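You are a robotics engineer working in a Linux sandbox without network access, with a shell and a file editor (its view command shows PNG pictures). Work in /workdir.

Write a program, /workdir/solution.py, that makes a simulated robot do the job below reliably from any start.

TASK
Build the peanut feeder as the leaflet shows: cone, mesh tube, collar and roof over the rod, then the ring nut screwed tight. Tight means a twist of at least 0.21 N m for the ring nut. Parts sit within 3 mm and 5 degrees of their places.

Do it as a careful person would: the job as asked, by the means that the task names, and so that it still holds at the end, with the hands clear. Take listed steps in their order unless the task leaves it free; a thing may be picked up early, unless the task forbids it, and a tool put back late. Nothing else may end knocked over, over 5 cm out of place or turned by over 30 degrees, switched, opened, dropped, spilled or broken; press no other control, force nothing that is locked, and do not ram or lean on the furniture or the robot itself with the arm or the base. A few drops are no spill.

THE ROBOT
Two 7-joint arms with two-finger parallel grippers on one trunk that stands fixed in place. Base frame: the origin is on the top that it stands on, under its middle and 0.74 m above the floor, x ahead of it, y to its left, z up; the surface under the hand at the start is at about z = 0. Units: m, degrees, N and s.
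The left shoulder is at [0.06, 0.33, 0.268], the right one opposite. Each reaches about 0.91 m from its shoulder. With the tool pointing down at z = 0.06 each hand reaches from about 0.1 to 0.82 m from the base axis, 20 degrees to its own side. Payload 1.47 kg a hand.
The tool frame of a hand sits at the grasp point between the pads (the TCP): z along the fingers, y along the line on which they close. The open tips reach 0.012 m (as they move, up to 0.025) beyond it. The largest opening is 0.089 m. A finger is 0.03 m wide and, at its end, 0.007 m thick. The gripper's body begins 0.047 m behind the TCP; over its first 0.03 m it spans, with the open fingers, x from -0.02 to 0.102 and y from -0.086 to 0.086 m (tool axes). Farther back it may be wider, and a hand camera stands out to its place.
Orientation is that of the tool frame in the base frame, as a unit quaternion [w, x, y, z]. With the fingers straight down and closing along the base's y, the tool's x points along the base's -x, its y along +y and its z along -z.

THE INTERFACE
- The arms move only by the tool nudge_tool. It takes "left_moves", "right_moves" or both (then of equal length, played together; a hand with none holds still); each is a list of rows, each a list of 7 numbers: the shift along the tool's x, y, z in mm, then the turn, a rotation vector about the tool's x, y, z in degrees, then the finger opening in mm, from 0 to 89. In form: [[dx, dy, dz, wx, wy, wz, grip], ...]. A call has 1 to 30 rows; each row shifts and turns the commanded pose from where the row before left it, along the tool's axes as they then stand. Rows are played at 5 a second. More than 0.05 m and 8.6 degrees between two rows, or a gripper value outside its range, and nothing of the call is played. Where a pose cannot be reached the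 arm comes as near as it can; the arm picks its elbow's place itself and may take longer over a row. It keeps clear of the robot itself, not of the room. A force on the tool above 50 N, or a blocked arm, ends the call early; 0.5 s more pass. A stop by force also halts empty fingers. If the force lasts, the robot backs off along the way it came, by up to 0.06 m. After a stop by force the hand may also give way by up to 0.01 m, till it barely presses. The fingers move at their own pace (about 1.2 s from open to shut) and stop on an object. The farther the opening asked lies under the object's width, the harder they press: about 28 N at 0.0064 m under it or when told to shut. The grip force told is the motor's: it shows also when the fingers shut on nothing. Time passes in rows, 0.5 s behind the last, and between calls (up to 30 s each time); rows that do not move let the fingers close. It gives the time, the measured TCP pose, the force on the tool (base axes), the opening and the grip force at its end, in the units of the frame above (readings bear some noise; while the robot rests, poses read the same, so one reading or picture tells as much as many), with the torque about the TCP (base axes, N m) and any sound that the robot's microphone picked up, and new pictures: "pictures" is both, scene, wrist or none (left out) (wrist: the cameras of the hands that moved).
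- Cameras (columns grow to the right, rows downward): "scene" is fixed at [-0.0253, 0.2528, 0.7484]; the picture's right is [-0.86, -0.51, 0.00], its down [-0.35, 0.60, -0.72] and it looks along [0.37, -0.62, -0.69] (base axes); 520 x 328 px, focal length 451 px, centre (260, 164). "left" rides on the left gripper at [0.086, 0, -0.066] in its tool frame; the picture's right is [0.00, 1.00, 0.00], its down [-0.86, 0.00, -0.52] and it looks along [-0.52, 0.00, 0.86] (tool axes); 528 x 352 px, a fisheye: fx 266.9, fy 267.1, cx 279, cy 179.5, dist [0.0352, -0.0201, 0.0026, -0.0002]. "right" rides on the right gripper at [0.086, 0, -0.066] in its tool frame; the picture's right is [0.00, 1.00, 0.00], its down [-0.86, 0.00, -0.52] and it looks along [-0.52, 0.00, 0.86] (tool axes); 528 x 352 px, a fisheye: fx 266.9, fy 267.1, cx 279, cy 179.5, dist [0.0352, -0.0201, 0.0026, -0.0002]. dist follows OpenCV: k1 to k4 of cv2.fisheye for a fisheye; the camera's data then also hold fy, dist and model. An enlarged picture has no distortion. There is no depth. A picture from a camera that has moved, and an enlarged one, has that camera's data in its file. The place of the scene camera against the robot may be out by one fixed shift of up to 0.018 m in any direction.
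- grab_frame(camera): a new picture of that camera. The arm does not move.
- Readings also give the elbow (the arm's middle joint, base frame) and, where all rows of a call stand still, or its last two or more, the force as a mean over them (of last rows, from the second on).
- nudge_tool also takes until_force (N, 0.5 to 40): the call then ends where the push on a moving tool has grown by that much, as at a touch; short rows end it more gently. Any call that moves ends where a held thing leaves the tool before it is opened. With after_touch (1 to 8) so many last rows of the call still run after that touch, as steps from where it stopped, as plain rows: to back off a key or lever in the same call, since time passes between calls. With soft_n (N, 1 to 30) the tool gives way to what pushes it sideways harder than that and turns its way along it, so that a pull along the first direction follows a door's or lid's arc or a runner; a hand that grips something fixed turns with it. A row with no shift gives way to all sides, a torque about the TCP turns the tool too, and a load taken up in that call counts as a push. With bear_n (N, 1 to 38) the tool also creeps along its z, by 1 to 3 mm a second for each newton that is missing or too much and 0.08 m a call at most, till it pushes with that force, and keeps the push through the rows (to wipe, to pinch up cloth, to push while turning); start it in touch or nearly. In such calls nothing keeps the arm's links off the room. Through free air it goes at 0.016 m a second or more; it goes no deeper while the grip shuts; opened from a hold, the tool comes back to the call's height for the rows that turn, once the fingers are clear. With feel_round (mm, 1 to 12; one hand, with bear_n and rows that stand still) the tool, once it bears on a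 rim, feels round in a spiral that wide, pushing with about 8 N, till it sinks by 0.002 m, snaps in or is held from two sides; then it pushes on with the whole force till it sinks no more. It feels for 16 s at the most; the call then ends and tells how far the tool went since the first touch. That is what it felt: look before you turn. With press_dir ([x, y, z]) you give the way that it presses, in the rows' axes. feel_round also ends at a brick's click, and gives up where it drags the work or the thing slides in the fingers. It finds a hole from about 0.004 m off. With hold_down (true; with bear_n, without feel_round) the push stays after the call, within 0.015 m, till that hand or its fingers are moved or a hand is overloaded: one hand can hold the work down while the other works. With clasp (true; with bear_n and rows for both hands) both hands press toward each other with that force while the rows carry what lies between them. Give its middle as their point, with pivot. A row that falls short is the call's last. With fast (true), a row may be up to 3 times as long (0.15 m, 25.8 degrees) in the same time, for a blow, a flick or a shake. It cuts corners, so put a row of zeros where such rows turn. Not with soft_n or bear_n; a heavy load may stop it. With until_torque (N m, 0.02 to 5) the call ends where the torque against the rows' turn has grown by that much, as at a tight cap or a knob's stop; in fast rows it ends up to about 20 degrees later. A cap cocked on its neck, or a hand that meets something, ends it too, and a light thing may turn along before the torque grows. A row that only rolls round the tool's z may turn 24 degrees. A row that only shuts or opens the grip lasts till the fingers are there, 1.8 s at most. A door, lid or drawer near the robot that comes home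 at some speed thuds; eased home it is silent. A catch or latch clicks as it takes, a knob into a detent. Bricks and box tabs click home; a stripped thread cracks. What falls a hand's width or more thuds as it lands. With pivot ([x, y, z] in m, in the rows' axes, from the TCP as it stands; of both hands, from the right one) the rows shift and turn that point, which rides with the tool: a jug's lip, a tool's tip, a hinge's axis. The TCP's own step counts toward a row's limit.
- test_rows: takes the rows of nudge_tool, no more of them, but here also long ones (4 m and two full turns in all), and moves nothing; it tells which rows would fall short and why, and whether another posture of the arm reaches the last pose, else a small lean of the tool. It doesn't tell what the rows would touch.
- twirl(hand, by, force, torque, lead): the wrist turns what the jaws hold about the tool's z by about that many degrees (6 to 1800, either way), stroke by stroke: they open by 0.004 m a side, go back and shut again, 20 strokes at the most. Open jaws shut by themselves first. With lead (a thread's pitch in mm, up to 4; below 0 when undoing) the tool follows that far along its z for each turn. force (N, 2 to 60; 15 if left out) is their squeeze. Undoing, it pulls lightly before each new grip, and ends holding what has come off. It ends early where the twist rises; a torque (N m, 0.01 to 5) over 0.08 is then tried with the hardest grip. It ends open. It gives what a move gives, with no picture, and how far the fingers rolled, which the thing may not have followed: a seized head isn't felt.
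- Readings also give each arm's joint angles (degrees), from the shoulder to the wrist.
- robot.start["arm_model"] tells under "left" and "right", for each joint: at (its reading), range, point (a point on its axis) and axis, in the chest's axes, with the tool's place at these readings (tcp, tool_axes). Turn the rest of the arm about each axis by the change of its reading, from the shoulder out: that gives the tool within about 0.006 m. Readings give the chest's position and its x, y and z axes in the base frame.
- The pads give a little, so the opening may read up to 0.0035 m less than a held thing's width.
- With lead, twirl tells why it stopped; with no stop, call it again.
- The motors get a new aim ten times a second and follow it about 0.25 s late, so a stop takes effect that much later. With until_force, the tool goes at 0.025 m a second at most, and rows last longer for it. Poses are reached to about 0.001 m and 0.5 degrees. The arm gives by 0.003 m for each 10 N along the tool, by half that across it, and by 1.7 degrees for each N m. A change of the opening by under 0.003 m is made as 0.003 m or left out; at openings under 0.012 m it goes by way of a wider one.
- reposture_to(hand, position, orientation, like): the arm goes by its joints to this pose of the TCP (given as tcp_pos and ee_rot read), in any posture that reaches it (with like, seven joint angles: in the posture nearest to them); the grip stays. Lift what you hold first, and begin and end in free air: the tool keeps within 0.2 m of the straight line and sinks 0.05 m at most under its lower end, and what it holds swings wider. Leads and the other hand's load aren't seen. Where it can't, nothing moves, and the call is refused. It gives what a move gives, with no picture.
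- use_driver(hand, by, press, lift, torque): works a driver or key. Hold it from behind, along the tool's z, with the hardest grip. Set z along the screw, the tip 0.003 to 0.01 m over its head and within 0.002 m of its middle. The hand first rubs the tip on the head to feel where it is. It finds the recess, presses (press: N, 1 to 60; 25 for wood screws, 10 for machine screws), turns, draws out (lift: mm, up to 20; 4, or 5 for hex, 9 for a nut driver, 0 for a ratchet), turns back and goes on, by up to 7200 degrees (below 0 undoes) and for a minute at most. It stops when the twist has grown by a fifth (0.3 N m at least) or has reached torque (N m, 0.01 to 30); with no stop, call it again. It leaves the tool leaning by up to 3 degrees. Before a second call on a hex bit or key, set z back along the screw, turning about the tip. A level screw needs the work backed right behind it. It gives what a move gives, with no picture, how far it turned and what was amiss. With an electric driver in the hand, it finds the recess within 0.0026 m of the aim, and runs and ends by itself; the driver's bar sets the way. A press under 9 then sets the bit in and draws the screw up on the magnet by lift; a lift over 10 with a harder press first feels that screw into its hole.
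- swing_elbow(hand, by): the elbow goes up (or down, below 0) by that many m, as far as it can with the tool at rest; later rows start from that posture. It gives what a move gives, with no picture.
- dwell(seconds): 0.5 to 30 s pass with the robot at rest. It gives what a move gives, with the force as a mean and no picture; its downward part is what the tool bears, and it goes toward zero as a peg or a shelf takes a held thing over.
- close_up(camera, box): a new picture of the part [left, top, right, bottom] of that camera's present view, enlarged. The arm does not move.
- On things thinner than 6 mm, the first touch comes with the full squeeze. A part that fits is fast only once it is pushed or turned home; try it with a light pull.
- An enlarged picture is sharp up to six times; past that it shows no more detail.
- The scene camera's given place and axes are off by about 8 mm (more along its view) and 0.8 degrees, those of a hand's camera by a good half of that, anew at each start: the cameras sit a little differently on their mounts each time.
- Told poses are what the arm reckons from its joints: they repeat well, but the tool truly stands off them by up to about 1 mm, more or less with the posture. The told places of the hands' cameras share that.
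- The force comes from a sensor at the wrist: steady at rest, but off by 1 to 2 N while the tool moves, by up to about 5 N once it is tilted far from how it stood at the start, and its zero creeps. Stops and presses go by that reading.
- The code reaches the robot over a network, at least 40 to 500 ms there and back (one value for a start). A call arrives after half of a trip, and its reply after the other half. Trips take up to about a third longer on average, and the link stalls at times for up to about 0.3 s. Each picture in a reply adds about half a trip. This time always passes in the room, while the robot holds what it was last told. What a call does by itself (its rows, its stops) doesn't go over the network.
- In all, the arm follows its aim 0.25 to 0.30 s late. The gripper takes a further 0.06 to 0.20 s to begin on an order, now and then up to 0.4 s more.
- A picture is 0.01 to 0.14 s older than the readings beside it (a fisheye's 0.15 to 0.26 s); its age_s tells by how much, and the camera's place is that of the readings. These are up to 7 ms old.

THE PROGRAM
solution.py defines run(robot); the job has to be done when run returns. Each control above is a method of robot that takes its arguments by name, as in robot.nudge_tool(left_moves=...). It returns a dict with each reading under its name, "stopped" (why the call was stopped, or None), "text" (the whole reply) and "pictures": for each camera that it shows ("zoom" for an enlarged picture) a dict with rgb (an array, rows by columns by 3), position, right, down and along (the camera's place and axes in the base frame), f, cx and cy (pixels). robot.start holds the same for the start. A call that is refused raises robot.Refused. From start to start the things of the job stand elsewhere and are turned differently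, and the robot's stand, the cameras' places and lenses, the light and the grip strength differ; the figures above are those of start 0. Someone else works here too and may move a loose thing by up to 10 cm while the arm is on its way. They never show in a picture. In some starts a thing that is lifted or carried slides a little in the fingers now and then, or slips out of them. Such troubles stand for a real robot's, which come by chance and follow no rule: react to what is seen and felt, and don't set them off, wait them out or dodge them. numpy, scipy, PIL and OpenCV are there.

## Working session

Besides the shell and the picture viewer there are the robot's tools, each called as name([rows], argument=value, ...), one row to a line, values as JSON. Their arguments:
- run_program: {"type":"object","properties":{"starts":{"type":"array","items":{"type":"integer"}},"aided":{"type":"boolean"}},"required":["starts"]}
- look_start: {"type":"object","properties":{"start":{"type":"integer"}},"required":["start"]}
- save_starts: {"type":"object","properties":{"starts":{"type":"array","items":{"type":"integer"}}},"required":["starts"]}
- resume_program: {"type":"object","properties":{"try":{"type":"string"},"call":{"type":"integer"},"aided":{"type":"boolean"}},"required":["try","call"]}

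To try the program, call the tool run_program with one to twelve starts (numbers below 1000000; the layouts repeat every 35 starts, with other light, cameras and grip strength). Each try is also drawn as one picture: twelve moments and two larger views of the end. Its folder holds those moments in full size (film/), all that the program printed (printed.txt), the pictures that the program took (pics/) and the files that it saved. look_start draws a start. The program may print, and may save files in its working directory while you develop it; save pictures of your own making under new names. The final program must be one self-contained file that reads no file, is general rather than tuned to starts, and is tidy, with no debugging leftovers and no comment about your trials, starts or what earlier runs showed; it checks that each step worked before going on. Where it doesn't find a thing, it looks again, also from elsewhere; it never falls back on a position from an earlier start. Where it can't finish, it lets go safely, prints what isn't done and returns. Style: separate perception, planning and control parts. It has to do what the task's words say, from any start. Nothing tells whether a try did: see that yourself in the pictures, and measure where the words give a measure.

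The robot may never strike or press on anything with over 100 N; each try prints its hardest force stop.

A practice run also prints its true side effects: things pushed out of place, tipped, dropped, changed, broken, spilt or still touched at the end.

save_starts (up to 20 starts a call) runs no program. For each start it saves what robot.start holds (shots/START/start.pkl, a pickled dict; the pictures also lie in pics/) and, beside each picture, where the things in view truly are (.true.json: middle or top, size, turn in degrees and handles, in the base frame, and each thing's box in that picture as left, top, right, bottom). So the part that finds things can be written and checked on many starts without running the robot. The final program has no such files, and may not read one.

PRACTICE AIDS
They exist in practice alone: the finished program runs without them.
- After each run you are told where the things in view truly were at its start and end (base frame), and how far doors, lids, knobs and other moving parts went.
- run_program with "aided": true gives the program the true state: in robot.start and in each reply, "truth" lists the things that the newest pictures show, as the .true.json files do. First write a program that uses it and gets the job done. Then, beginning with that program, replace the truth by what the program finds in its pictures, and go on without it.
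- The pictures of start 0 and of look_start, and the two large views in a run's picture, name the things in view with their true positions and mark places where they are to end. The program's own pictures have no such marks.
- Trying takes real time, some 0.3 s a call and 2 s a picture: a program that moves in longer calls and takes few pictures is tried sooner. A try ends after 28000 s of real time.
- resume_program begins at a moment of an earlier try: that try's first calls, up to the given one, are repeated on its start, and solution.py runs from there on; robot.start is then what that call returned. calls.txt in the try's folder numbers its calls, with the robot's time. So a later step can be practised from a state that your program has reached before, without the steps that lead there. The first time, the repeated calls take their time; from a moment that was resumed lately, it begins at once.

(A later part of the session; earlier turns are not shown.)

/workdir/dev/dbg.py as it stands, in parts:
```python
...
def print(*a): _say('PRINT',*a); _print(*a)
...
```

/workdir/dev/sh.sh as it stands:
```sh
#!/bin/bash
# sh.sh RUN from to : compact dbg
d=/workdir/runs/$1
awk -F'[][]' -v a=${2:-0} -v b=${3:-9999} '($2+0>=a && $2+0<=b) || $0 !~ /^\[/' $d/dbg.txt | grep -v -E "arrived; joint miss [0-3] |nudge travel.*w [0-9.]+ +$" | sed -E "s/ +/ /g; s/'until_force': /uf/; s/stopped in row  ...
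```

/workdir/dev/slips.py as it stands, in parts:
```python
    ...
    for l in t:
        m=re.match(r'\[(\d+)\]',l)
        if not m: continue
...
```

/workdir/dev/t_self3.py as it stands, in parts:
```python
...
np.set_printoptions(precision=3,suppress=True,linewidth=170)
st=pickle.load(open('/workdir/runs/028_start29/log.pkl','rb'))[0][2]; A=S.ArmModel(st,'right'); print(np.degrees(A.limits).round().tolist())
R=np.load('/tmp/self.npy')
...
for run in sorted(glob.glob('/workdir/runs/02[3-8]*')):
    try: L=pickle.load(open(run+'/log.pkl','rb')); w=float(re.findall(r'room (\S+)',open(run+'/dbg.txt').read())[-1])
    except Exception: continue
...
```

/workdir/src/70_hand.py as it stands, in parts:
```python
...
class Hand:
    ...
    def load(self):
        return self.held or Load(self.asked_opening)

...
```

run_program(starts=[22,29,34,1,27,14], aided=true)

```text
start 22: the program ran to its end; ended at 1195 s after 516 calls; force stops 0; side effects: none; picture: runs/032_start22/film.png
truly, at the start (base frame, m): feeder dish middle [0.188, -0.229, 0.079], turned 88.0 degrees; feeder cone middle [0.146, 0.026, 0.017], turned 166.0 degrees; mesh tube middle [0.23, -0.018, 0.055], turned 65.0 degrees; tube collar middle [0.42, -0.115, 0.012], turned 1.0 degrees; feeder roof middle [0.386, -0.282, 0.018], turned 1.0 degrees; ring nut middle [0.165, -0.382, 0.007], turned -149.0 degrees; peanut feeder leaflet middle [0.599, -0.05, 0.133], turned -90.0 degrees
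truly, at the end (base frame, m): feeder dish middle [0.19, -0.228, 0.079], turned 88.0 degrees; feeder cone middle [0.19, -0.228, 0.021], turned -85.0 degrees; mesh tube middle [0.189, -0.228, 0.059], turned 92.0 degrees; tube collar middle [0.19, -0.228, 0.118], turned -24.0 degrees; feeder roof middle [0.19, -0.228, 0.132], turned -165.0 degrees; ring nut middle [0.211, -0.196, 0.018], turned -137.0 degrees; peanut feeder leaflet middle [0.599, -0.05, 0.133], turned -90.0 degrees; bending jig leaflet middle [0.589, 0.5, 0.133], turned -90.0 degrees
Trying again to put on the mesh tube: the mesh tube slipped out of the fingers.
Trying again to put on the roof: the roof slipped out of the fingers.
Trying again to put on the ring nut: the hand did not get through (fell short).
Trying again to put on the ring nut: the hand did not get through (fell short).
Trying again to put on the ring nut: the hand did not get through (fell short).
Trying again to put on the ring nut: the hand did not get through (fell short).
Trying again to put on the ring nut: no grip on the ring nut reaches the rod.
Trying again to put on the ring nut: the fingers missed the ring nut.
Trying again to put on the ring nut: the fingers missed the ring nut.
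Trying again to put on the ring nut: the fingers missed the ring nut.
Trying again to put on the ring nut: the fingers missed the ring nut.
Trying again to put on the ring nut: the fingers missed the ring nut.
Trying again to put on the ring nut: the ring nut slipped out of the fingers.
Trying again to put on the ring nut: no room for the arm.
Stopped: could not put on the ring nut. Not done: put on the ring nut, tighten the nut.

start 29: the program ran to its end; ended at 1486 s after 412 calls; force stops 0; side effects: none; picture: runs/032_start29/film.png
truly, at the start (base frame, m): feeder dish middle [0.433, -0.102, 0.079], turned -100.0 degrees; feeder cone middle [0.214, 0.003, 0.017], turned -72.0 degrees; mesh tube middle [0.473, 0.037, 0.055], turned 86.0 degrees; tube collar middle [0.218, -0.108, 0.012], turned -107.0 degrees; feeder roof middle [0.335, -0.314, 0.018], turned 81.0 degrees; ring nut middle [0.205, -0.309, 0.007], turned -150.0 degrees; peanut feeder leaflet middle [0.638, -0.144, 0.133], turned -91.0 degrees
truly, at the end (base frame, m): feeder dish middle [0.438, -0.12, 0.079], turned -58.0 degrees; feeder cone middle [0.438, -0.12, 0.021], turned -100.0 degrees; mesh tube middle [0.438, -0.12, 0.059], turned 18.0 degrees; tube collar middle [0.438, -0.12, 0.118], turned 21.0 degrees; feeder roof middle [0.438, -0.12, 0.132], turned -84.0 degrees; ring nut middle [0.438, -0.12, 0.174], turned 94.0 degrees; peanut feeder leaflet middle [0.638, -0.144, 0.133], turned -91.0 degrees; bending pin middle [0.315, 0.558, 0.028], turned -90.0 degrees; bending jig leaflet middle [0.639, 0.45, 0.133], turned -90.0 degrees; brass roller middle [0.385, 0.586, 0.028], turned -90.0 degrees; brass roller middle [0.45, 0.586, 0.028], turned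 -90.0 degrees; bending pin middle [0.315, 0.608, 0.028], turned -90.0 degrees
Trying again to put on the ring nut: the fingers missed the ring nut.
Trying again to put on the ring nut: the ring nut slipped out of the fingers.
Trying again to put on the ring nut: the fingers missed the ring nut.
Trying again to put on the ring nut: the ring nut does not show on the feeder.
Trying again to put on the ring nut: no room for the arm.
Trying again to put on the ring nut: the ring nut is not where it was.
Trying again to put on the ring nut: no room for the arm.
Trying again to put on the ring nut: no room for the arm.
Trying again to put on the ring nut: no room for the arm.
Trying again to put on the ring nut: the ring nut is not where it was.
Trying again to put on the ring nut: no room for the arm.
Trying again to put on the ring nut: the ring nut is not where it was.
Stopped: could not put on the ring nut. Not done: put on the ring nut, tighten the nut.

start 34: the program ran to its end; ended at 581 s after 294 calls; force stops 0; side effects: none; picture: runs/032_start34/film.png
truly, at the start (base frame, m): feeder dish middle [0.243, -0.356, 0.079], turned 160.0 degrees; feeder cone middle [0.269, -0.147, 0.017], turned 93.0 degrees; mesh tube middle [0.093, -0.161, 0.055], turned 109.0 degrees; tube collar middle [0.367, -0.515, 0.012], turned 102.0 degrees; feeder roof middle [0.243, -0.553, 0.018], turned -19.0 degrees; ring nut middle [0.433, -0.598, 0.007], turned 119.0 degrees; peanut feeder leaflet middle [0.568, -0.221, 0.133], turned -94.0 degrees
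truly, at the end (base frame, m): feeder dish middle [0.245, -0.355, 0.079], turned 89.0 degrees; feeder cone middle [0.245, -0.354, 0.021], turned 11.0 degrees; mesh tube middle [0.245, -0.355, 0.059], turned -67.0 degrees; tube collar middle [0.245, -0.355, 0.118], turned -59.0 degrees; feeder roof middle [0.244, -0.354, 0.132], turned -151.0 degrees; ring nut middle [0.245, -0.355, 0.17], turned 52.0 degrees; bending jig leaflet middle [0.589, 0.35, 0.133], turned -90.0 degrees; peanut feeder leaflet middle [0.568, -0.221, 0.133], turned -94.0 degrees
The feeder is built; the nut was tightened with 0.33 N m.

start 1: the program ran to its end; ended at 528 s after 291 calls; force stops 0; side effects: none; picture: runs/032_start1/film.png
truly, at the start (base frame, m): feeder dish middle [0.298, -0.292, 0.079], turned -55.0 degrees; feeder cone middle [0.292, -0.075, 0.017], turned 49.0 degrees; mesh tube middle [0.142, -0.151, 0.055], turned 20.0 degrees; tube collar middle [0.073, -0.434, 0.012], turned -168.0 degrees; feeder roof middle [0.469, -0.511, 0.018], turned 169.0 degrees; ring nut middle [0.443, -0.356, 0.007], turned -176.0 degrees; peanut feeder leaflet middle [0.629, -0.206, 0.133], turned -94.0 degrees
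truly, at the end (base frame, m): feeder dish middle [0.301, -0.289, 0.079], turned 178.0 degrees; feeder cone middle [0.301, -0.289, 0.021], turned -91.0 degrees; mesh tube middle [0.302, -0.289, 0.059], turned -166.0 degrees; tube collar middle [0.302, -0.289, 0.118], turned -10.0 degrees; feeder roof middle [0.302, -0.289, 0.132], turned 133.0 degrees; ring nut middle [0.301, -0.289, 0.17], turned -1.0 degrees; bending pin middle [0.315, 0.458, 0.028], turned -90.0 degrees; brass roller middle [0.385, 0.486, 0.028], turned -90.0 degrees; bending pin middle [0.315, 0.508, 0.028], turned -90.0 degrees; brass roller middle [0.45, 0.486, 0.028], turned -90.0 degrees; bending jig leaflet middle [0.639, 0.35, 0.133], turned -90.0 degrees; wire guide middle [0.36, 0.605, 0.025], turned -90.0 degrees; stop block middle [0.3, 0.605, 0.025], turned -90.0 degrees; peanut feeder leaflet middle [0.629, -0.206, 0.133], turned -94.0 degrees; bow former middle [0.435, 0.61, 0.028], turned -90.0 degrees
Trying again to put on the collar: no room for the arm.
The feeder is built; the nut was tightened with 0.36 N m.

start 27: the program ran to its end; ended at 655 s after 307 calls; force stops 0; side effects: none; picture: runs/032_start27/film.png
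truly, at the start (base frame, m): feeder dish middle [0.277, -0.544, 0.079], turned 16.0 degrees; feeder cone middle [0.054, -0.421, 0.017], turned -17.0 degrees; mesh tube middle [0.286, -0.285, 0.055], turned -43.0 degrees; tube collar middle [0.214, -0.4, 0.012], turned -167.0 degrees; feeder roof middle [0.057, -0.547, 0.018], turned 103.0 degrees; ring nut middle [0.398, -0.75, 0.007], turned -11.0 degrees; bending jig leaflet middle [0.539, 0.15, 0.133], turned -90.0 degrees; peanut feeder leaflet middle [0.507, -0.395, 0.133], turned -84.0 degrees; brass roller middle [0.35, 0.286, 0.028], turned -90.0 degrees; brass roller middle [0.285, 0.286, 0.028], turned -90.0 degrees; bending pin middle [0.215, 0.258, 0.028], turned -90.0 degrees
truly, at the end (base frame, m): feeder dish middle [0.279, -0.544, 0.079], turned -103.0 degrees; mesh tube middle [0.279, -0.545, 0.059], turned 107.0 degrees; tube collar middle [0.279, -0.545, 0.118], turned -46.0 degrees; feeder roof middle [0.279, -0.545, 0.132], turned -107.0 degrees; ring nut middle [0.279, -0.544, 0.17], turned -27.0 degrees; brass roller middle [0.35, 0.286, 0.028], turned -90.0 degrees; brass roller middle [0.285, 0.286, 0.028], turned -90.0 degrees; bow former middle [0.335, 0.41, 0.028], turned -90.0 degrees; wire guide middle [0.26, 0.405, 0.025], turned -90.0 degrees; bending pin middle [0.215, 0.308, 0.028], turned -90.0 degrees; bending pin middle [0.215, 0.258, 0.028], turned -90.0 degrees; stop block middle [0.2, 0.405, 0.025], turned -90.0 degrees; bending jig leaflet middle [0.539, 0.15, 0.133], turned -90.0 degrees; peanut feeder leaflet middle [0.507, -0.395, 0.133], turned -84.0 degrees
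The feeder is built; the nut was tightened with 0.32 N m.

start 14: the program ran to its end; ended at 561 s after 309 calls; force stops 0; side effects: none; picture: runs/032_start14/film.png
truly, at the start (base frame, m): feeder dish middle [0.423, -0.56, 0.079], turned 43.0 degrees; feeder cone middle [0.339, -0.069, 0.017], turned -52.0 degrees; mesh tube middle [0.213, -0.197, 0.055], turned -116.0 degrees; tube collar middle [0.326, -0.234, 0.012], turned -90.0 degrees; feeder roof middle [0.208, -0.325, 0.018], turned -13.0 degrees; ring nut middle [0.415, -0.287, 0.007], turned 43.0 degrees; peanut feeder leaflet middle [0.617, -0.224, 0.133], turned -89.0 degrees
truly, at the end (base frame, m): feeder dish middle [0.426, -0.557, 0.079], turned 26.0 degrees; feeder cone middle [0.427, -0.557, 0.021], turned 87.0 degrees; mesh tube middle [0.426, -0.557, 0.059], turned -76.0 degrees; tube collar middle [0.426, -0.557, 0.118], turned -81.0 degrees; feeder roof middle [0.426, -0.557, 0.132], turned 74.0 degrees; ring nut middle [0.426, -0.557, 0.17], turned -39.0 degrees; bending pin middle [0.315, 0.458, 0.028], turned -90.0 degrees; brass roller middle [0.385, 0.486, 0.028], turned -90.0 degrees; bending pin middle [0.315, 0.508, 0.028], turned -90.0 degrees; brass roller middle [0.45, 0.486, 0.028], turned -90.0 degrees; bending jig leaflet middle [0.639, 0.35, 0.133], turned -90.0 degrees; wire guide middle [0.36, 0.605, 0.025], turned -90.0 degrees; stop block middle [0.3, 0.605, 0.025], turned -90.0 degrees; bow former middle [0.435, 0.61, 0.028], turned -90.0 degrees
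Trying again to put on the cone: the cone slipped out of the fingers.
The feeder is built; the nut was tightened with 0.36 N m.
```

```bash
cd /workdir && cat > dev/nut.py <<'E'
"""nut.py RUN from to [name]: key events with the true place of a part"""
import pickle,sys,re
run='/workdir/runs/'+sys.argv[1]; a,b=int(sys.argv[2]),int(sys.argv[3]); name=sys.argv[4] if len(sys.argv)>4 else 'ring nut'
L=pickle.load(open(run+'/log.pkl','rb')); last=None
for l in open(run+'/dbg.txt'):
    m=re.match(r'\[(\d+)\]',l)
    if not m or not a<=int(m[1])<=b: continue
    i=int(m[1]); t=[x for x in L[i][2].get('truth',[]) if x['name']==name]; t=t and (t[0]['centre'],t[0]['yaw'],t[0]['tilt'])
    key=re.search(r'PRINT|NOWAY|set_fing|stopped|route|lay_aside<|fit measure',l) and not re.search('rise<|travel<',l)
    if key:
        l=re.sub(' +',' ',l.strip()); l=re.sub(r'stopped in row (\d+).*',r'STOP\1',l); l=re.sub(r"\{'until_force': (\d+)\}",r'uf\1',l); l=re.sub(r' JOINTS.*',' J',l); l=re.sub(r' cpu \d+| Tz \S+| t [\d.]+|nudge |\.0\b','',l).replace(', ',',')
        print(l[:130],'<<%s>>'%(t,) if t and t!=last else ''); last=t or last
E
python3 dev/nut.py 032_start29 126 420
```

```text
[130] lower<lower_to_seat<thread 9 uf7 p [431.4,-102.1,159.4] F [0,-0.4,0.7] w 23.6 STOP9 <<([0.205, -0.309, 0.007], -150.0, 104)>>
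[131] set_fingers<release<thread 1 p [431.5,-102,159.4] F [0.5,-0.1,0.2] w 40 
[132] route to [480,-101,312,180,-5,0] cost 0 min 0 total 0 
[134] fit measure_on_feeder dish [433.4,-102.4,-0.1] match 0.97 err [0.3,-0.4,-0.1] tilt 0.1/0 
[134] fit measure_on_feeder roof [433.3,-101.9,113.6] match 0.92 err [0.3,0.1,-0.4] tilt 0/0 
[134] route to [302,-310,192,-0,30,0] cost 20.1 min 20.1 total 20.4 
[142] reach_in<pick<fetch 10 uf3 p [207,-310.6,24] F [0.7,0.1,0.6] w 69.2 STOP10 
[144] set_fingers<pick<fetch 1 p [206.9,-310.4,29] F [0.7,0.2,0.1] w 38.4 <<([0.204, -0.308, 0.007], -150.0, 104)>>
[145] lay_aside<fetch<put_on 11 uf10 p [278.7,-345.5,29.2] F [0.5,0,-0.1] w 38.4 <<([0.276, -0.343, 0.007], -150.0, 104)>>
[146] set_fingers<release<lay_aside 1 p [278.9,-345.4,29.3] F [0.3,0.2,0.1] w 54.4 <<([0.276, -0.344, 0.007], -150.0, 104)>>
[147] route to [262,-340,308,-24,0,0] cost 0.4 min 0.1 total 0.5 
[150] route to [191,-194,196,119,45,0] cost 7.9 min 4.4 total 10.1 
[159] reach_in<pick<fetch 11 uf3 p [271.1,-332.8,27.7] F [0.7,-0.4,0.3] w 43.2 STOP8 
[161] set_fingers<pick<fetch 1 p [270.6,-333.5,29.2] F [1.5,0,2.4] w 5.6 <<([0.281, -0.352, 0.015], 118.0, 78)>>
[162] set_fingers<pick<fetch 1 p [269.7,-334,28.6] F [0.4,-0.2,0] w 42.8 <<([0.271, -0.356, 0.011], 46.0, 84)>>
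[162] PRINT Trying again to put on the ring nut: the fingers missed the ring nut. 
[163] route to [262,-345,308,-4,0,0] cost 0.1 min 0.1 total 0.4 <<([0.267, -0.354, 0.007], 26.0, 104)>>
[166] route to [165,-154,193,-63,-60,0] cost 7.8 min 5 total 12.4 J 
[180] reach_in<pick<fetch 11 uf3 p [261,-338.9,25.1] F [0.1,0.1,0.7] w 42.8 STOP9 
[182] set_fingers<pick<fetch 1 p [259.8,-338.5,27] F [-0.6,0.4,4] w 28.8 <<([0.268, -0.355, 0.007], 23.0, 103)>>
[184] set_fingers<release<check_hold 1 p [214.8,-248.9,220.4] F [0.2,-0.2,-0.2] w 22 ['heard: thud'] <<([0.168, -0.158, 0.007], -168.0, 98)>>
[184] PRINT Trying again to put on the ring nut: the ring nut slipped out of the fingers. 
[184] route to [307,-234,396,22,12,0] cost 1.6 min 1.6 total 4 J 
[194] route to [152,-76,196,99,25,0] cost 2.1 min 2.1 total 2.2 <<([0.165, -0.158, 0.007], -169.0, 104)>>
[202] reach_in<pick<fetch 10 uf3 p [164.8,-153.5,28] F [0.4,-0.3,-0.1] w 42.8 STOP7 
[204] set_fingers<pick<fetch 1 p [164.6,-152,30.3] F [0.2,-0.2,2.7] w 16.8 <<([0.166, -0.159, 0.014], 179.0, 85)>>
[205] set_fingers<pick<fetch 1 p [164.7,-152.5,29.8] F [0.3,-0.3,-0.4] w 42.8 <<([0.172, -0.156, 0.008], -171.0, 96)>>
[205] PRINT Trying again to put on the ring nut: the fingers missed the ring nut. 
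[206] route to [214,-83,396,59,12,0] cost 1.6 min 1.6 total 1.7 
[209] route to [221,-75,192,60,30,0] cost 20.6 min 20.6 total 20.7 
[218] set_fingers<pick<fetch 1 p [173.9,-155.7,29.5] F [0.9,-0.3,2.6] w 16.8 <<([0.172, -0.159, 0.014], 161.0, 95)>>
[219] lay_aside<fetch<put_on 11 uf10 p [228.2,-215.3,29.5] F [0,0.2,0.5] w 16.8 <<([0.226, -0.219, 0.014], 162.0, 95)>>
[220] set_fingers<release<lay_aside 1 p [228.2,-215.6,29.4] F [0.1,0.2,0.2] w 32.8 <<([0.229, -0.223, 0.011], 143.0, 85)>>
[221] route to [301,-168,396,34,12,0] cost 1.6 min 1.6 total 1.7 <<([0.234, -0.22, 0.007], 159.0, 104)>>
[224] route to [262,-142,196,70,25,0] cost 1.8 min 1.8 total 1.8 
[232] reach_in<pick<fetch 10 uf3 p [235.8,-215.4,28.5] F [0.3,-0.1,0.5] w 42.8 STOP7 
[234] set_fingers<pick<fetch 1 p [236,-215.3,29.2] F [0.5,0.1,0.5] w 30 <<([0.234, -0.22, 0.007], 160.0, 104)>>
[235] route to [426,-125,316,70,0,0] cost 0 min 0 total 0.2 <<([0.234, -0.221, 0.201], 159.0, 104)>>
[238] route to [417,-86,228,-45,-79,0] cost 0 min 0 total 2.4 J <<([0.429, -0.122, 0.294], 162.0, 79)>>
[250] fit measure_over_rod ring nut [432.5,-102.3,187.7] match 0.78 err [-0.2,0.1,0.2] tilt 1.5/2 yaw 51/51 <<([0.433, -0.102, 0.207], 51.0, 2)>>
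[250] fit measure_over_rod dish [433.4,-102.1,-0] match 0.93 err [0.4,-0.1,-0] tilt 0/0 
[255] lower<lower_to_seat<thread 9 uf4 p [418.5,-86.9,173.7] F [-0.1,0,-0.1] w 0 STOP8 <<([0.438, -0.12, 0.174], 94.0, 0)>>
[256] set_fingers<release<check_hold 1 p [418.5,-86.8,173.6] F [0,0.3,-0.2] w 16 
[257] route to [447,-118,336,-45,10,0] cost 0 min 0 total 0.2 
[259] fit measure_on_feeder dish [429.9,-102.8,-0] match 0.14 err [-8.1,17.2,-0] tilt 0.1/0 
[260] fit measure_on_feeder ring nut [433.3,-107.7,153.8] match 0.07 err [-4.7,12.3,-0.7] tilt 0.1/0 yaw 120/94 
[260] route to [453,-95,336,25,10,0] cost 0 min 0 total 0.1 
[262] fit measure_on_feeder dish [436.2,-102.3,-0.1] match 0.10 err [-1.7,17.7,-0.1] tilt 0.1/0 
[263] fit measure_on_feeder ring nut [434.6,-104,154] match 0.04 err [-3.5,16,-0.5] tilt 0.1/0 yaw 97/94 
[263] route to [423,-121,336,-115,10,0] cost 0 min 0 total 0.2 
[265] fit measure_on_feeder dish [438.1,-101.2,0] match 0.13 err [0.3,18.8,0] tilt 0.1/0 
[266] fit measure_on_feeder ring nut [432.4,-105.6,153.7] match 0.10 err [-5.7,14.4,-0.8] tilt 0.4/0 yaw 98/94 
[266] PRINT Trying again to put on the ring nut: the ring nut does not show on the feeder. 
[266] route to [423,-111,308,31,0,0] cost 0 min 0 total 0.2 
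[272] route to [409,-99,308,34,0,0] cost 0 min 0 total 0 
[277] route to [406,-263,308,11,0,0] cost 0 min 0 total 0 
[282] route to [412,68,308,49,0,0] cost 0 min 0 total 0.1 
[288] route to [204,-45,304,64,12,0] cost 0.8 min 0.8 total 0.9 
[291] route to [282,-200,285,31,25,0] cost 1.7 min 1.7 total 1.7 
[293] route to [173,67,308,54,0,0] cost 0.4 min 0.4 total 0.5 
[295] route to [344,-409,298,-15,-12,0] cost 0.8 min 0.8 total 1 
[301] route to [168,-420,308,-39,0,0] cost 1 min 1 total 1 
[303] route to [441,-115,308,111,0,0] cost 0 min 0 total 0.3 
[308] NOWAY from [ 0.441 -0.114 0.308 111.19 -0. -0. ] [ 8. -9. 20. 112. 3. 76. -84.] min cost 325.1 [ 0.563 -0.183 0.196 -66.056  
[308] PRINT Trying again to put on the ring nut: no room for the arm. 
[308] route to [557,-210,308,14,0,0] cost 0 min 0 total 0.1 
[314] route to [406,-263,308,11,0,0] cost 0 min 0 total 0 
[319] route to [409,-99,308,34,0,0] cost 0 min 0 total 0 
[324] route to [344,-409,298,-15,-12,0] cost 0.8 min 0.8 total 0.9 
[330] route to [412,68,308,49,0,0] cost 0 min 0 total 0.1 
[336] route to [282,-200,285,31,25,0] cost 1.7 min 1.7 total 1.8 
[338] route to [204,-45,304,64,12,0] cost 0.8 min 0.8 total 0.9 
[341] route to [168,-420,308,-39,0,0] cost 1 min 1 total 1.5 
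[343] route to [173,67,308,54,0,0] cost 0.4 min 0.4 total 0.6 
[346] route to [574,-219,308,94,0,0] cost 0 min 0 total 0.2 
[353] route to [422,-273,308,91,0,0] cost 0 min 0 total 0 
[356] route to [427,-101,308,114,0,0] cost 0 min 0 total 0.1 
[359] route to [482,-236,196,-80,15,0] cost 16.4 min 16.4 total 18.4 
[366] PRINT Trying again to put on the ring nut: the ring nut is not where it was. 
[367] route to [462,-206,308,17,0,0] cost 0 min 0 total 0.1 
[372] NOWAY from [ 0.463 -0.206 0.307 17.945 0.095 0.131] [-10. -12. 24. 116. 5. 76. -5.] min cost 328.2 [ 0.514 -0.243 0.192 -75. 
[372] PRINT Trying again to put on the ring nut: no room for the arm. 
[372] route to [480,-159,308,22,0,0] cost 0 min 0 total 0 
[377] NOWAY from [ 0.48 -0.159 0.308 22.26 -0.225 -0.044] [ -7. -6. 28. 110. 3. 75. -2.] min cost 325.8 [ 0.442 -0.258 0.197 -115. 
[377] PRINT Trying again to put on the ring nut: no room for the arm. 
[377] route to [481,-158,308,22,0,0] cost 0 min 0 total 0 
[381] NOWAY from [ 0.481 -0.158 0.308 22.26 0.315 0.179] [ -7. -5. 28. 109. 3. 76. -2.] min cost 325.8 [ 0.442 -0.258 0.197 -115.7 
[381] PRINT Trying again to put on the ring nut: no room for the arm. 
[381] route to [481,-158,308,22,0,0] cost 0 min 0 total 0 
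[387] route to [384,-262,197,-136,42,0] cost 6 min 6 total 8.6 
[394] PRINT Trying again to put on the ring nut: the ring nut is not where it was. 
[395] route to [474,-167,308,22,0,0] cost 0 min 0 total 0.2 
[399] NOWAY from [ 0.475 -0.167 0.307 21.563 -0. -0. ] [-22. -9. 40. 111. 6. 76. -5.] min cost 326.5 [ 0.489 -0.246 0.192 -90. 30. 
[399] PRINT Trying again to put on the ring nut: no room for the arm. 
[399] route to [480,-159,308,22,0,0] cost 0 min 0 total 0 
[403] route to [358,-291,207,-135,50,0] cost 16 min 16 total 19.6 
[410] PRINT Trying again to put on the ring nut: the ring nut is not where it was. 
[410] PRINT Stopped: could not put on the ring nut. Not done: put on the ring nut,tighten the nut. 
```

```bash
cd /workdir && bash dev/sh.sh 032_start29 248 257 220 | grep -v "fit <lambda>"; python3 - <<'E'
import pickle
L=pickle.load(open('runs/032_start29/log.pkl','rb'))
for i in range(249,257):
    print(i,L[i][0],[(t['name'][-4:],t['centre'],t['yaw'],t['tilt']) for t in L[i][2].get('truth',[]) if t['name'] in('ring nut','feeder dish')],L[i][2].get('right_ee_rot'))
print(L[255][2]['text'][-600:]); print(L[254][2]['text'][-300:])
E
bash dev/sh.sh 032_start29 155 162 200 | tail -12;  bash dev/sh.sh 032_start29 199 205 200 | tail -9
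```

```text
[249] go<thread<put_on 1 t 610.1 p [417.3,-86.5,206.8] F [0.0,-0.1,-0.3] Tz 0.05 w 30.0 
[250] fit measure_over_rod ring nut [432.5,-102.3,187.7] match 0.78 err [-0.2,0.1,0.2] tilt 1.5/2 yaw 51/51.0
[250] fit measure_over_rod dish [433.4,-102.1,-0.0] match 0.93 err [0.4,-0.1,-0.0] tilt 0.0/0
[252] go<lower_to_seat<thread 1 t 613.9 p [417.8,-85.6,183.2] F [0.1,0.1,-0.4] Tz 0.02 w 30.0 
[253] lower_to_seat<thread<put_on 1 t 615.0 p [417.8,-86.9,183.4] F [0.0,0.2,-0.5] Tz 0.03 w 30.0 
[254] lower<lower_to_seat<thread 1 {uf4} t 616.2 p [417.8,-86.9,181.2] F [0.1,0.1,-0.8] Tz 0.02 w 30.0 
[255] lower<lower_to_seat<thread 9 {uf4} t 618.6 p [418.5,-86.9,173.7] F [-0.1,0.0,-0.1] Tz 0.05 w 0.0 STOP8 the force on the tool changed by as much as was asked; the commanded pose now lies on the row's line,as far alo
[256] set_fingers<release<check_hold 1 t 620.1 p [418.5,-86.8,173.6] F [0.0,0.3,-0.2] Tz 0.0 w 16.0 
[257] rise<travel<view 4 t 621.9 p [418.6,-87.2,249.6] F [0.1,0.2,0.0] Tz 0.01 w 16.0 
[257] route to [447.0,-118.0,336.0,-45.0,10.0,0.0] cost 0.0 min 0.0 total 0.2 cpu 126
249 nudge_tool [('dish', [0.433, -0.102, 0.079], -100.0, 0), (' nut', [0.433, -0.102, 0.207], 51.0, 2)] [0.245, 0.712, -0.296, 0.588]
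250 close_up [('dish', [0.433, -0.102, 0.079], -100.0, 0), (' nut', [0.433, -0.102, 0.207], 51.0, 2)] None
251 test_rows [('dish', [0.433, -0.102, 0.079], -100.0, 0), (' nut', [0.433, -0.102, 0.207], 51.0, 2)] None
252 nudge_tool [('dish', [0.433, -0.102, 0.079], -100.0, 0), (' nut', [0.434, -0.102, 0.183], 51.0, 0)] [0.235, 0.709, -0.304, 0.592]
253 nudge_tool [('dish', [0.433, -0.102, 0.079], -100.0, 0), (' nut', [0.434, -0.103, 0.184], 51.0, 0)] [0.235, 0.709, -0.304, 0.592]
254 nudge_tool [('dish', [0.433, -0.102, 0.079], -100.0, 0), (' nut', [0.434, -0.103, 0.181], 51.0, 0)] [0.236, 0.709, -0.304, 0.592]
255 nudge_tool [('dish', [0.438, -0.12, 0.079], -58.0, 0), (' nut', [0.438, -0.12, 0.174], 94.0, 0)] [0.236, 0.708, -0.303, 0.593]
256 nudge_tool [('dish', [0.438, -0.12, 0.079], -58.0, 0), (' nut', [0.438, -0.12, 0.174], 94.0, 0)] [0.236, 0.708, -0.303, 0.593]
e_rot: [0.236, 0.708, -0.303, 0.593]
right_contact_force: [-0.1, 0.0, -0.1]
right_ft_torque: [0.06, -0.09, 0.05]
right_grip_width: 0.0
right_finger_force: 21.0
right_joint angles: [-56.6, -40.4, 116.7, 127.4, -43.6, 67.1, 134.9]
right_elbow: [-0.0149, -0.1309, 0.4761]
right joints allow a turn about the tool's z of: [50.0, -320.0]
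chest position: [0.0001, -0.0001, 0.2677]
chest axes: [[1.0, 0.0, 0.0], [0.0, 1.0, 0.0], [0.0, 0.0, 1.0]]
stopped in row 8 (right hand): the force on the tool changed by as much as was asked; the commanded pose now lies on the row's line, as far along as the tool got
ht_finger_force: 27.4
right_joint angles: [-55.9, -39.1, 116.0, 127.5, -44.3, 68.0, 134.5]
right_elbow: [-0.0149, -0.1359, 0.4812]
right joints allow a turn about the tool's z of: [50.0, -320.0]
chest position: [0.0001, -0.0001, 0.2677]
chest axes: [[1.0, 0.0, 0.0], [0.0, 1.0, 0.0], [0.0, 0.0, 1.0]]
[155] go<pick<fetch 7 {uf10} t 370.2 p [251.6,-301.6,64.1] F [0.4,0.0,0.1] Tz 0.0 w 43.2 
[156] fit <lambda> ring nut [285.2,-360.8,12.0] match 0.76 err [0.3,-0.1,0.2] tilt 104.3/104 yaw -150/-150.0
[157] go<pick<fetch 1 t 372.0 p [260.3,-315.7,50.4] F [0.4,-0.3,0.1] Tz 0.0 w 43.2 
[158] go<reach_in<pick 6 {uf8} t 374.2 p [270.5,-333.0,32.8] F [0.4,-0.2,-0.2] Tz 0.02 w 43.2 
[159] reach_in<pick<fetch 11 {uf3} t 376.6 p [271.1,-332.8,27.7] F [0.7,-0.4,0.3] Tz 0.01 w 43.2 STOP8 the force on the tool changed by as much as was asked; the commanded pose now lies on the row's l
[160] reach_in<pick<fetch 1 t 377.7 p [270.1,-333.9,28.6] F [0.3,-0.3,-0.1] Tz 0.02 w 43.2 
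[161] set_fingers<pick<fetch 1 t 379.7 p [270.6,-333.5,29.2] F [1.5,0.0,2.4] Tz 0.01 w 5.6 
[162] set_fingers<pick<fetch 1 t 381.7 p [269.7,-334.0,28.6] F [0.4,-0.2,0.0] Tz -0.02 w 42.8 
[162] PRINT Trying again to put on the ring nut: the fingers missed the ring nut.
[199] fit <lambda> ring nut [168.2,-176.5,11.8] match 0.75 err [0.3,0.2,0.0] tilt 104.2/104 yaw -169/-169.0
[200] go<pick<fetch 1 t 491.1 p [162.1,-140.5,56.8] F [0.3,0.0,-0.2] Tz 0.0 w 42.8 
[201] go<reach_in<pick 6 {uf8} t 493.3 p [164.3,-152.8,33.4] F [0.4,-0.1,0.1] Tz -0.01 w 42.8 
[202] reach_in<pick<fetch 10 {uf3} t 495.6 p [164.8,-153.5,28.0] F [0.4,-0.3,-0.1] Tz -0.01 w 42.8 STOP7 the force on the tool changed by as much as was asked; the commanded pose now lies on the row's
[203] reach_in<pick<fetch 1 t 496.8 p [164.5,-152.5,29.1] F [0.4,-0.3,0.1] Tz 0.0 w 42.8 
[204] set_fingers<pick<fetch 1 t 498.5 p [164.6,-152.0,30.3] F [0.2,-0.2,2.7] Tz 0.0 w 16.8 
[205] set_fingers<pick<fetch 1 t 500.3 p [164.7,-152.5,29.8] F [0.3,-0.3,-0.4] Tz 0.0 w 42.8 
[205] PRINT Trying again to put on the ring nut: the fingers missed the ring nut.
```

```bash
cd /workdir && python3 dev/nut.py 032_start22 215 520 | grep -v "route to" | cut -c1-170
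```

```text
[222] set_fingers<pick<fetch 1 p [383.9,-282.4,47.4] F [0.4,-0.1,-0.2] w 23.1 <<([0.165, -0.382, 0.007], -149.0, 104)>>
[224] set_fingers<release<check_hold 1 p [383.9,-283.3,213.8] F [0.3,0.1,-0.1] w 16.1 
[224] PRINT Trying again to put on the roof: the roof slipped out of the fingers. 
[238] set_fingers<pick<fetch 1 p [381.4,-283,46.1] F [0.4,0,-0.1] w 23.1 
[251] fit measure_over_rod roof [189.3,-224.9,187.6] match 0.84 err [0.2,1,0.6] tilt 0.3/0 
[251] fit measure_over_rod dish [189.9,-226.2,0] match 0.66 err [-0.1,1.8,0] tilt 0/0 
[257] lower<lower_to_seat<thread 9 uf7 p [192.2,-226.9,160.1] F [0,-0.3,0.3] w 23.1 STOP8 
[258] set_fingers<release<thread 1 p [192.3,-226.8,160] F [0.3,-0.1,0] w 38.5 
[269] fit measure_on_feeder dish [189.1,-226.7,-0.1] match 0.90 err [-0.9,1.3,-0.1] tilt 0/0 
[269] fit measure_on_feeder roof [189.6,-227,114] match 0.89 err [-0.4,0.9,-0] tilt 0.2/0 
[279] PRINT Trying again to put on the ring nut: the hand did not get through (fell short). 
[297] PRINT Trying again to put on the ring nut: the hand did not get through (fell short). 
[309] PRINT Trying again to put on the ring nut: the hand did not get through (fell short). 
[326] PRINT Trying again to put on the ring nut: the hand did not get through (fell short). 
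[339] reach_in<pick<fetch 10 uf3 p [172.4,-383.5,24] F [0.4,0.1,0.5] w 68.9 STOP10 
[341] set_fingers<pick<fetch 1 p [171.6,-383.1,27.8] F [-0.1,-0.2,-0.4] w 38.5 
[342] lay_aside<fetch<put_on 11 uf10 p [250.5,-371,28.7] F [-0.3,-0.1,-0.4] w 38.5 <<([0.244, -0.369, 0.008], -149.0, 104)>>
[343] set_fingers<release<lay_aside 1 p [250.5,-371,28.7] F [-0.1,0,-0.3] w 53.9 <<([0.244, -0.369, 0.007], -149.0, 104)>>
[355] reach_in<pick<fetch 10 uf3 p [246.9,-368.7,24] F [0.5,0.5,0.3] w 69.3 STOP10 
[357] set_fingers<pick<fetch 1 p [252.4,-368.3,33.5] F [1.1,-0.9,17.2] w 15.6 <<([0.244, -0.359, 0.007], -150.0, 101)>>
[358] lay_aside<fetch<put_on 11 uf10 p [255.2,-368.4,35.7] F [0.4,0.1,8.1] w 12.3 STOP2 <<([0.247, -0.357, 0.008], -150.0, 93)>>
[359] set_fingers<release<lay_aside 1 p [255,-368.4,35.8] F [0.2,0,-0.3] w 28.4 <<([0.246, -0.356, 0.007], -149.0, 104)>>
[371] reach_in<pick<fetch 10 uf3 p [249.8,-355,24] F [0.4,0.5,0.1] w 68.4 STOP10 
[373] set_fingers<pick<fetch 1 p [254.1,-354.9,34.9] F [0.2,-0.3,10.1] w 21.6 <<([0.242, -0.351, 0.008], -149.0, 97)>>
[374] lay_aside<fetch<put_on 11 uf10 p [255.1,-354.7,36.7] F [0.4,0.8,8.4] w 12.1 STOP2 <<([0.241, -0.347, 0.008], -148.0, 92)>>
[375] set_fingers<release<lay_aside 1 p [254.8,-354.5,36.6] F [0.1,0.2,-0.6] w 27.5 <<([0.24, -0.347, 0.008], -149.0, 96)>>
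[387] reach_in<pick<fetch 10 uf3 p [245.6,-348.1,23.9] F [0,0.4,0.1] w 69.3 STOP10 
[389] set_fingers<pick<fetch 1 p [246.7,-348.4,28] F [0.1,0.3,-0.6] w 38.5 <<([0.241, -0.347, 0.008], -149.0, 95)>>
[390] lay_aside<fetch<put_on 11 uf10 p [320.5,-377,29.4] F [-0.4,0.1,-0.6] w 38.5 <<([0.315, -0.375, 0.009], -149.0, 95)>>
[391] set_fingers<release<lay_aside 1 p [320.6,-376.9,29.4] F [-0.4,0.2,-1] w 54.8 <<([0.315, -0.375, 0.008], -149.0, 96)>>
[403] reach_in<pick<fetch 11 uf3 p [317.5,-373.4,24.2] F [-0.3,0.3,0.7] w 68.9 STOP11 
[405] set_fingers<pick<fetch 1 p [318.1,-373.3,29.6] F [0,0.3,2.4] w 17.6 <<([0.317, -0.373, 0.017], -145.0, 79)>>
[406] lay_aside<fetch<put_on 11 uf10 p [396.3,-390,29.9] F [0.2,0,-0.4] w 17.6 <<([0.396, -0.39, 0.018], -145.0, 79)>>
[407] set_fingers<release<lay_aside 1 p [396,-390.1,30] F [0.2,-0.2,-0.4] w 33.7 <<([0.391, -0.389, 0.011], 176.0, 84)>>
[408] PRINT Trying again to put on the ring nut: no grip on the ring nut reaches the rod. <<([0.39, -0.383, 0.007], 156.0, 104)>>
[419] reach_in<pick<fetch 10 uf3 p [390.8,-376.8,28.1] F [0.2,0,0.4] w 42.9 STOP7 
[421] set_fingers<pick<fetch 1 p [392.3,-376.8,30.4] F [-0.1,0.6,3.3] w 16.7 <<([0.388, -0.386, 0.013], 140.0, 81)>>
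[422] set_fingers<pick<fetch 1 p [391.3,-376.5,28.4] F [0,0,-0.2] w 42.9 <<([0.395, -0.386, 0.008], 154.0, 95)>>
[422] PRINT Trying again to put on the ring nut: the fingers missed the ring nut. 
[435] reach_in<pick<fetch 11 uf3 p [404,-374,27.5] F [0.5,0.5,0] w 42.9 STOP9 
[437] set_fingers<pick<fetch 1 p [403.5,-374,28.9] F [1.7,0.2,2.2] w 5.5 STOP1 <<([0.396, -0.394, 0.015], -110.0, 84)>>
[438] set_fingers<pick<fetch 1 p [403.2,-374,28.8] F [0.8,0.2,-0.1] w 42.9 <<([0.385, -0.392, 0.011], 176.0, 83)>>
[438] PRINT Trying again to put on the ring nut: the fingers missed the ring nut. 
[450] reach_in<pick<fetch 11 uf3 p [383.5,-377.5,28.3] F [0,0.3,0.4] w 42.9 STOP8 
[452] set_fingers<pick<fetch 1 p [384,-377,29.8] F [0.8,1.3,2] w 5.5 <<([0.378, -0.394, 0.014], 71.0, 74)>>
[453] set_fingers<pick<fetch 1 p [383.2,-378,29.2] F [0.4,0.5,-0.1] w 42.9 <<([0.388, -0.397, 0.011], 143.0, 83)>>
[453] PRINT Trying again to put on the ring nut: the fingers missed the ring nut. 
[466] reach_in<pick<fetch 10 uf3 p [399.4,-383.4,27.6] F [0.4,0,0.1] w 42.9 STOP7 
[468] set_fingers<pick<fetch 1 p [398.9,-382.3,29.7] F [0.5,0.6,0.5] w 5.5 STOP1 <<([0.391, -0.404, 0.015], -85.0, 89)>>
[469] set_fingers<pick<fetch 1 p [399,-382.3,29.7] F [0.7,0.4,-0.1] w 42.9 <<([0.399, -0.411, 0.011], -37.0, 83)>>
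[469] PRINT Trying again to put on the ring nut: the fingers missed the ring nut. 
[482] reach_in<pick<fetch 10 uf3 p [411,-396.9,27.4] F [0.2,0,0.4] w 42.9 STOP8 
[484] set_fingers<pick<fetch 1 p [411.5,-396.3,29.4] F [1.7,0.2,2.7] w 5.5 <<([0.401, -0.42, 0.015], -113.0, 104)>>
[485] set_fingers<pick<fetch 1 p [410.3,-396.1,28.2] F [0.4,0.1,0.2] w 42.9 <<([0.386, -0.419, 0.007], -23.0, 103)>>
[485] PRINT Trying again to put on the ring nut: the fingers missed the ring nut. 
[503] reach_in<pick<fetch 10 uf3 p [387,-412.2,28] F [0.3,0.1,-0.2] w 42.9 STOP8 
[505] set_fingers<pick<fetch 1 p [386.8,-413.3,29] F [0.4,0.4,0] w 29.9 <<([0.385, -0.418, 0.007], -22.0, 104)>>
[508] set_fingers<release<check_hold 1 p [374.7,-212.1,285.3] F [-0.1,0,-0.1] w 16.1 <<([0.211, -0.196, 0.018], -137.0, 105)>>
[508] PRINT Trying again to put on the ring nut: the ring nut slipped out of the fingers. 
[515] NOWAY from [ 0.472 -0.204 0.299 16.969 11.686 0.235] [ 7. 0. 10. 103. 0. 88. 0.] min cost 328.7 [ 0.372 -0.196 0.192 -180. - 
[515] PRINT Trying again to put on the ring nut: no room for the arm. 
[515] PRINT Stopped: could not put on the ring nut. Not done: put on the ring nut,tighten the nut. 
```

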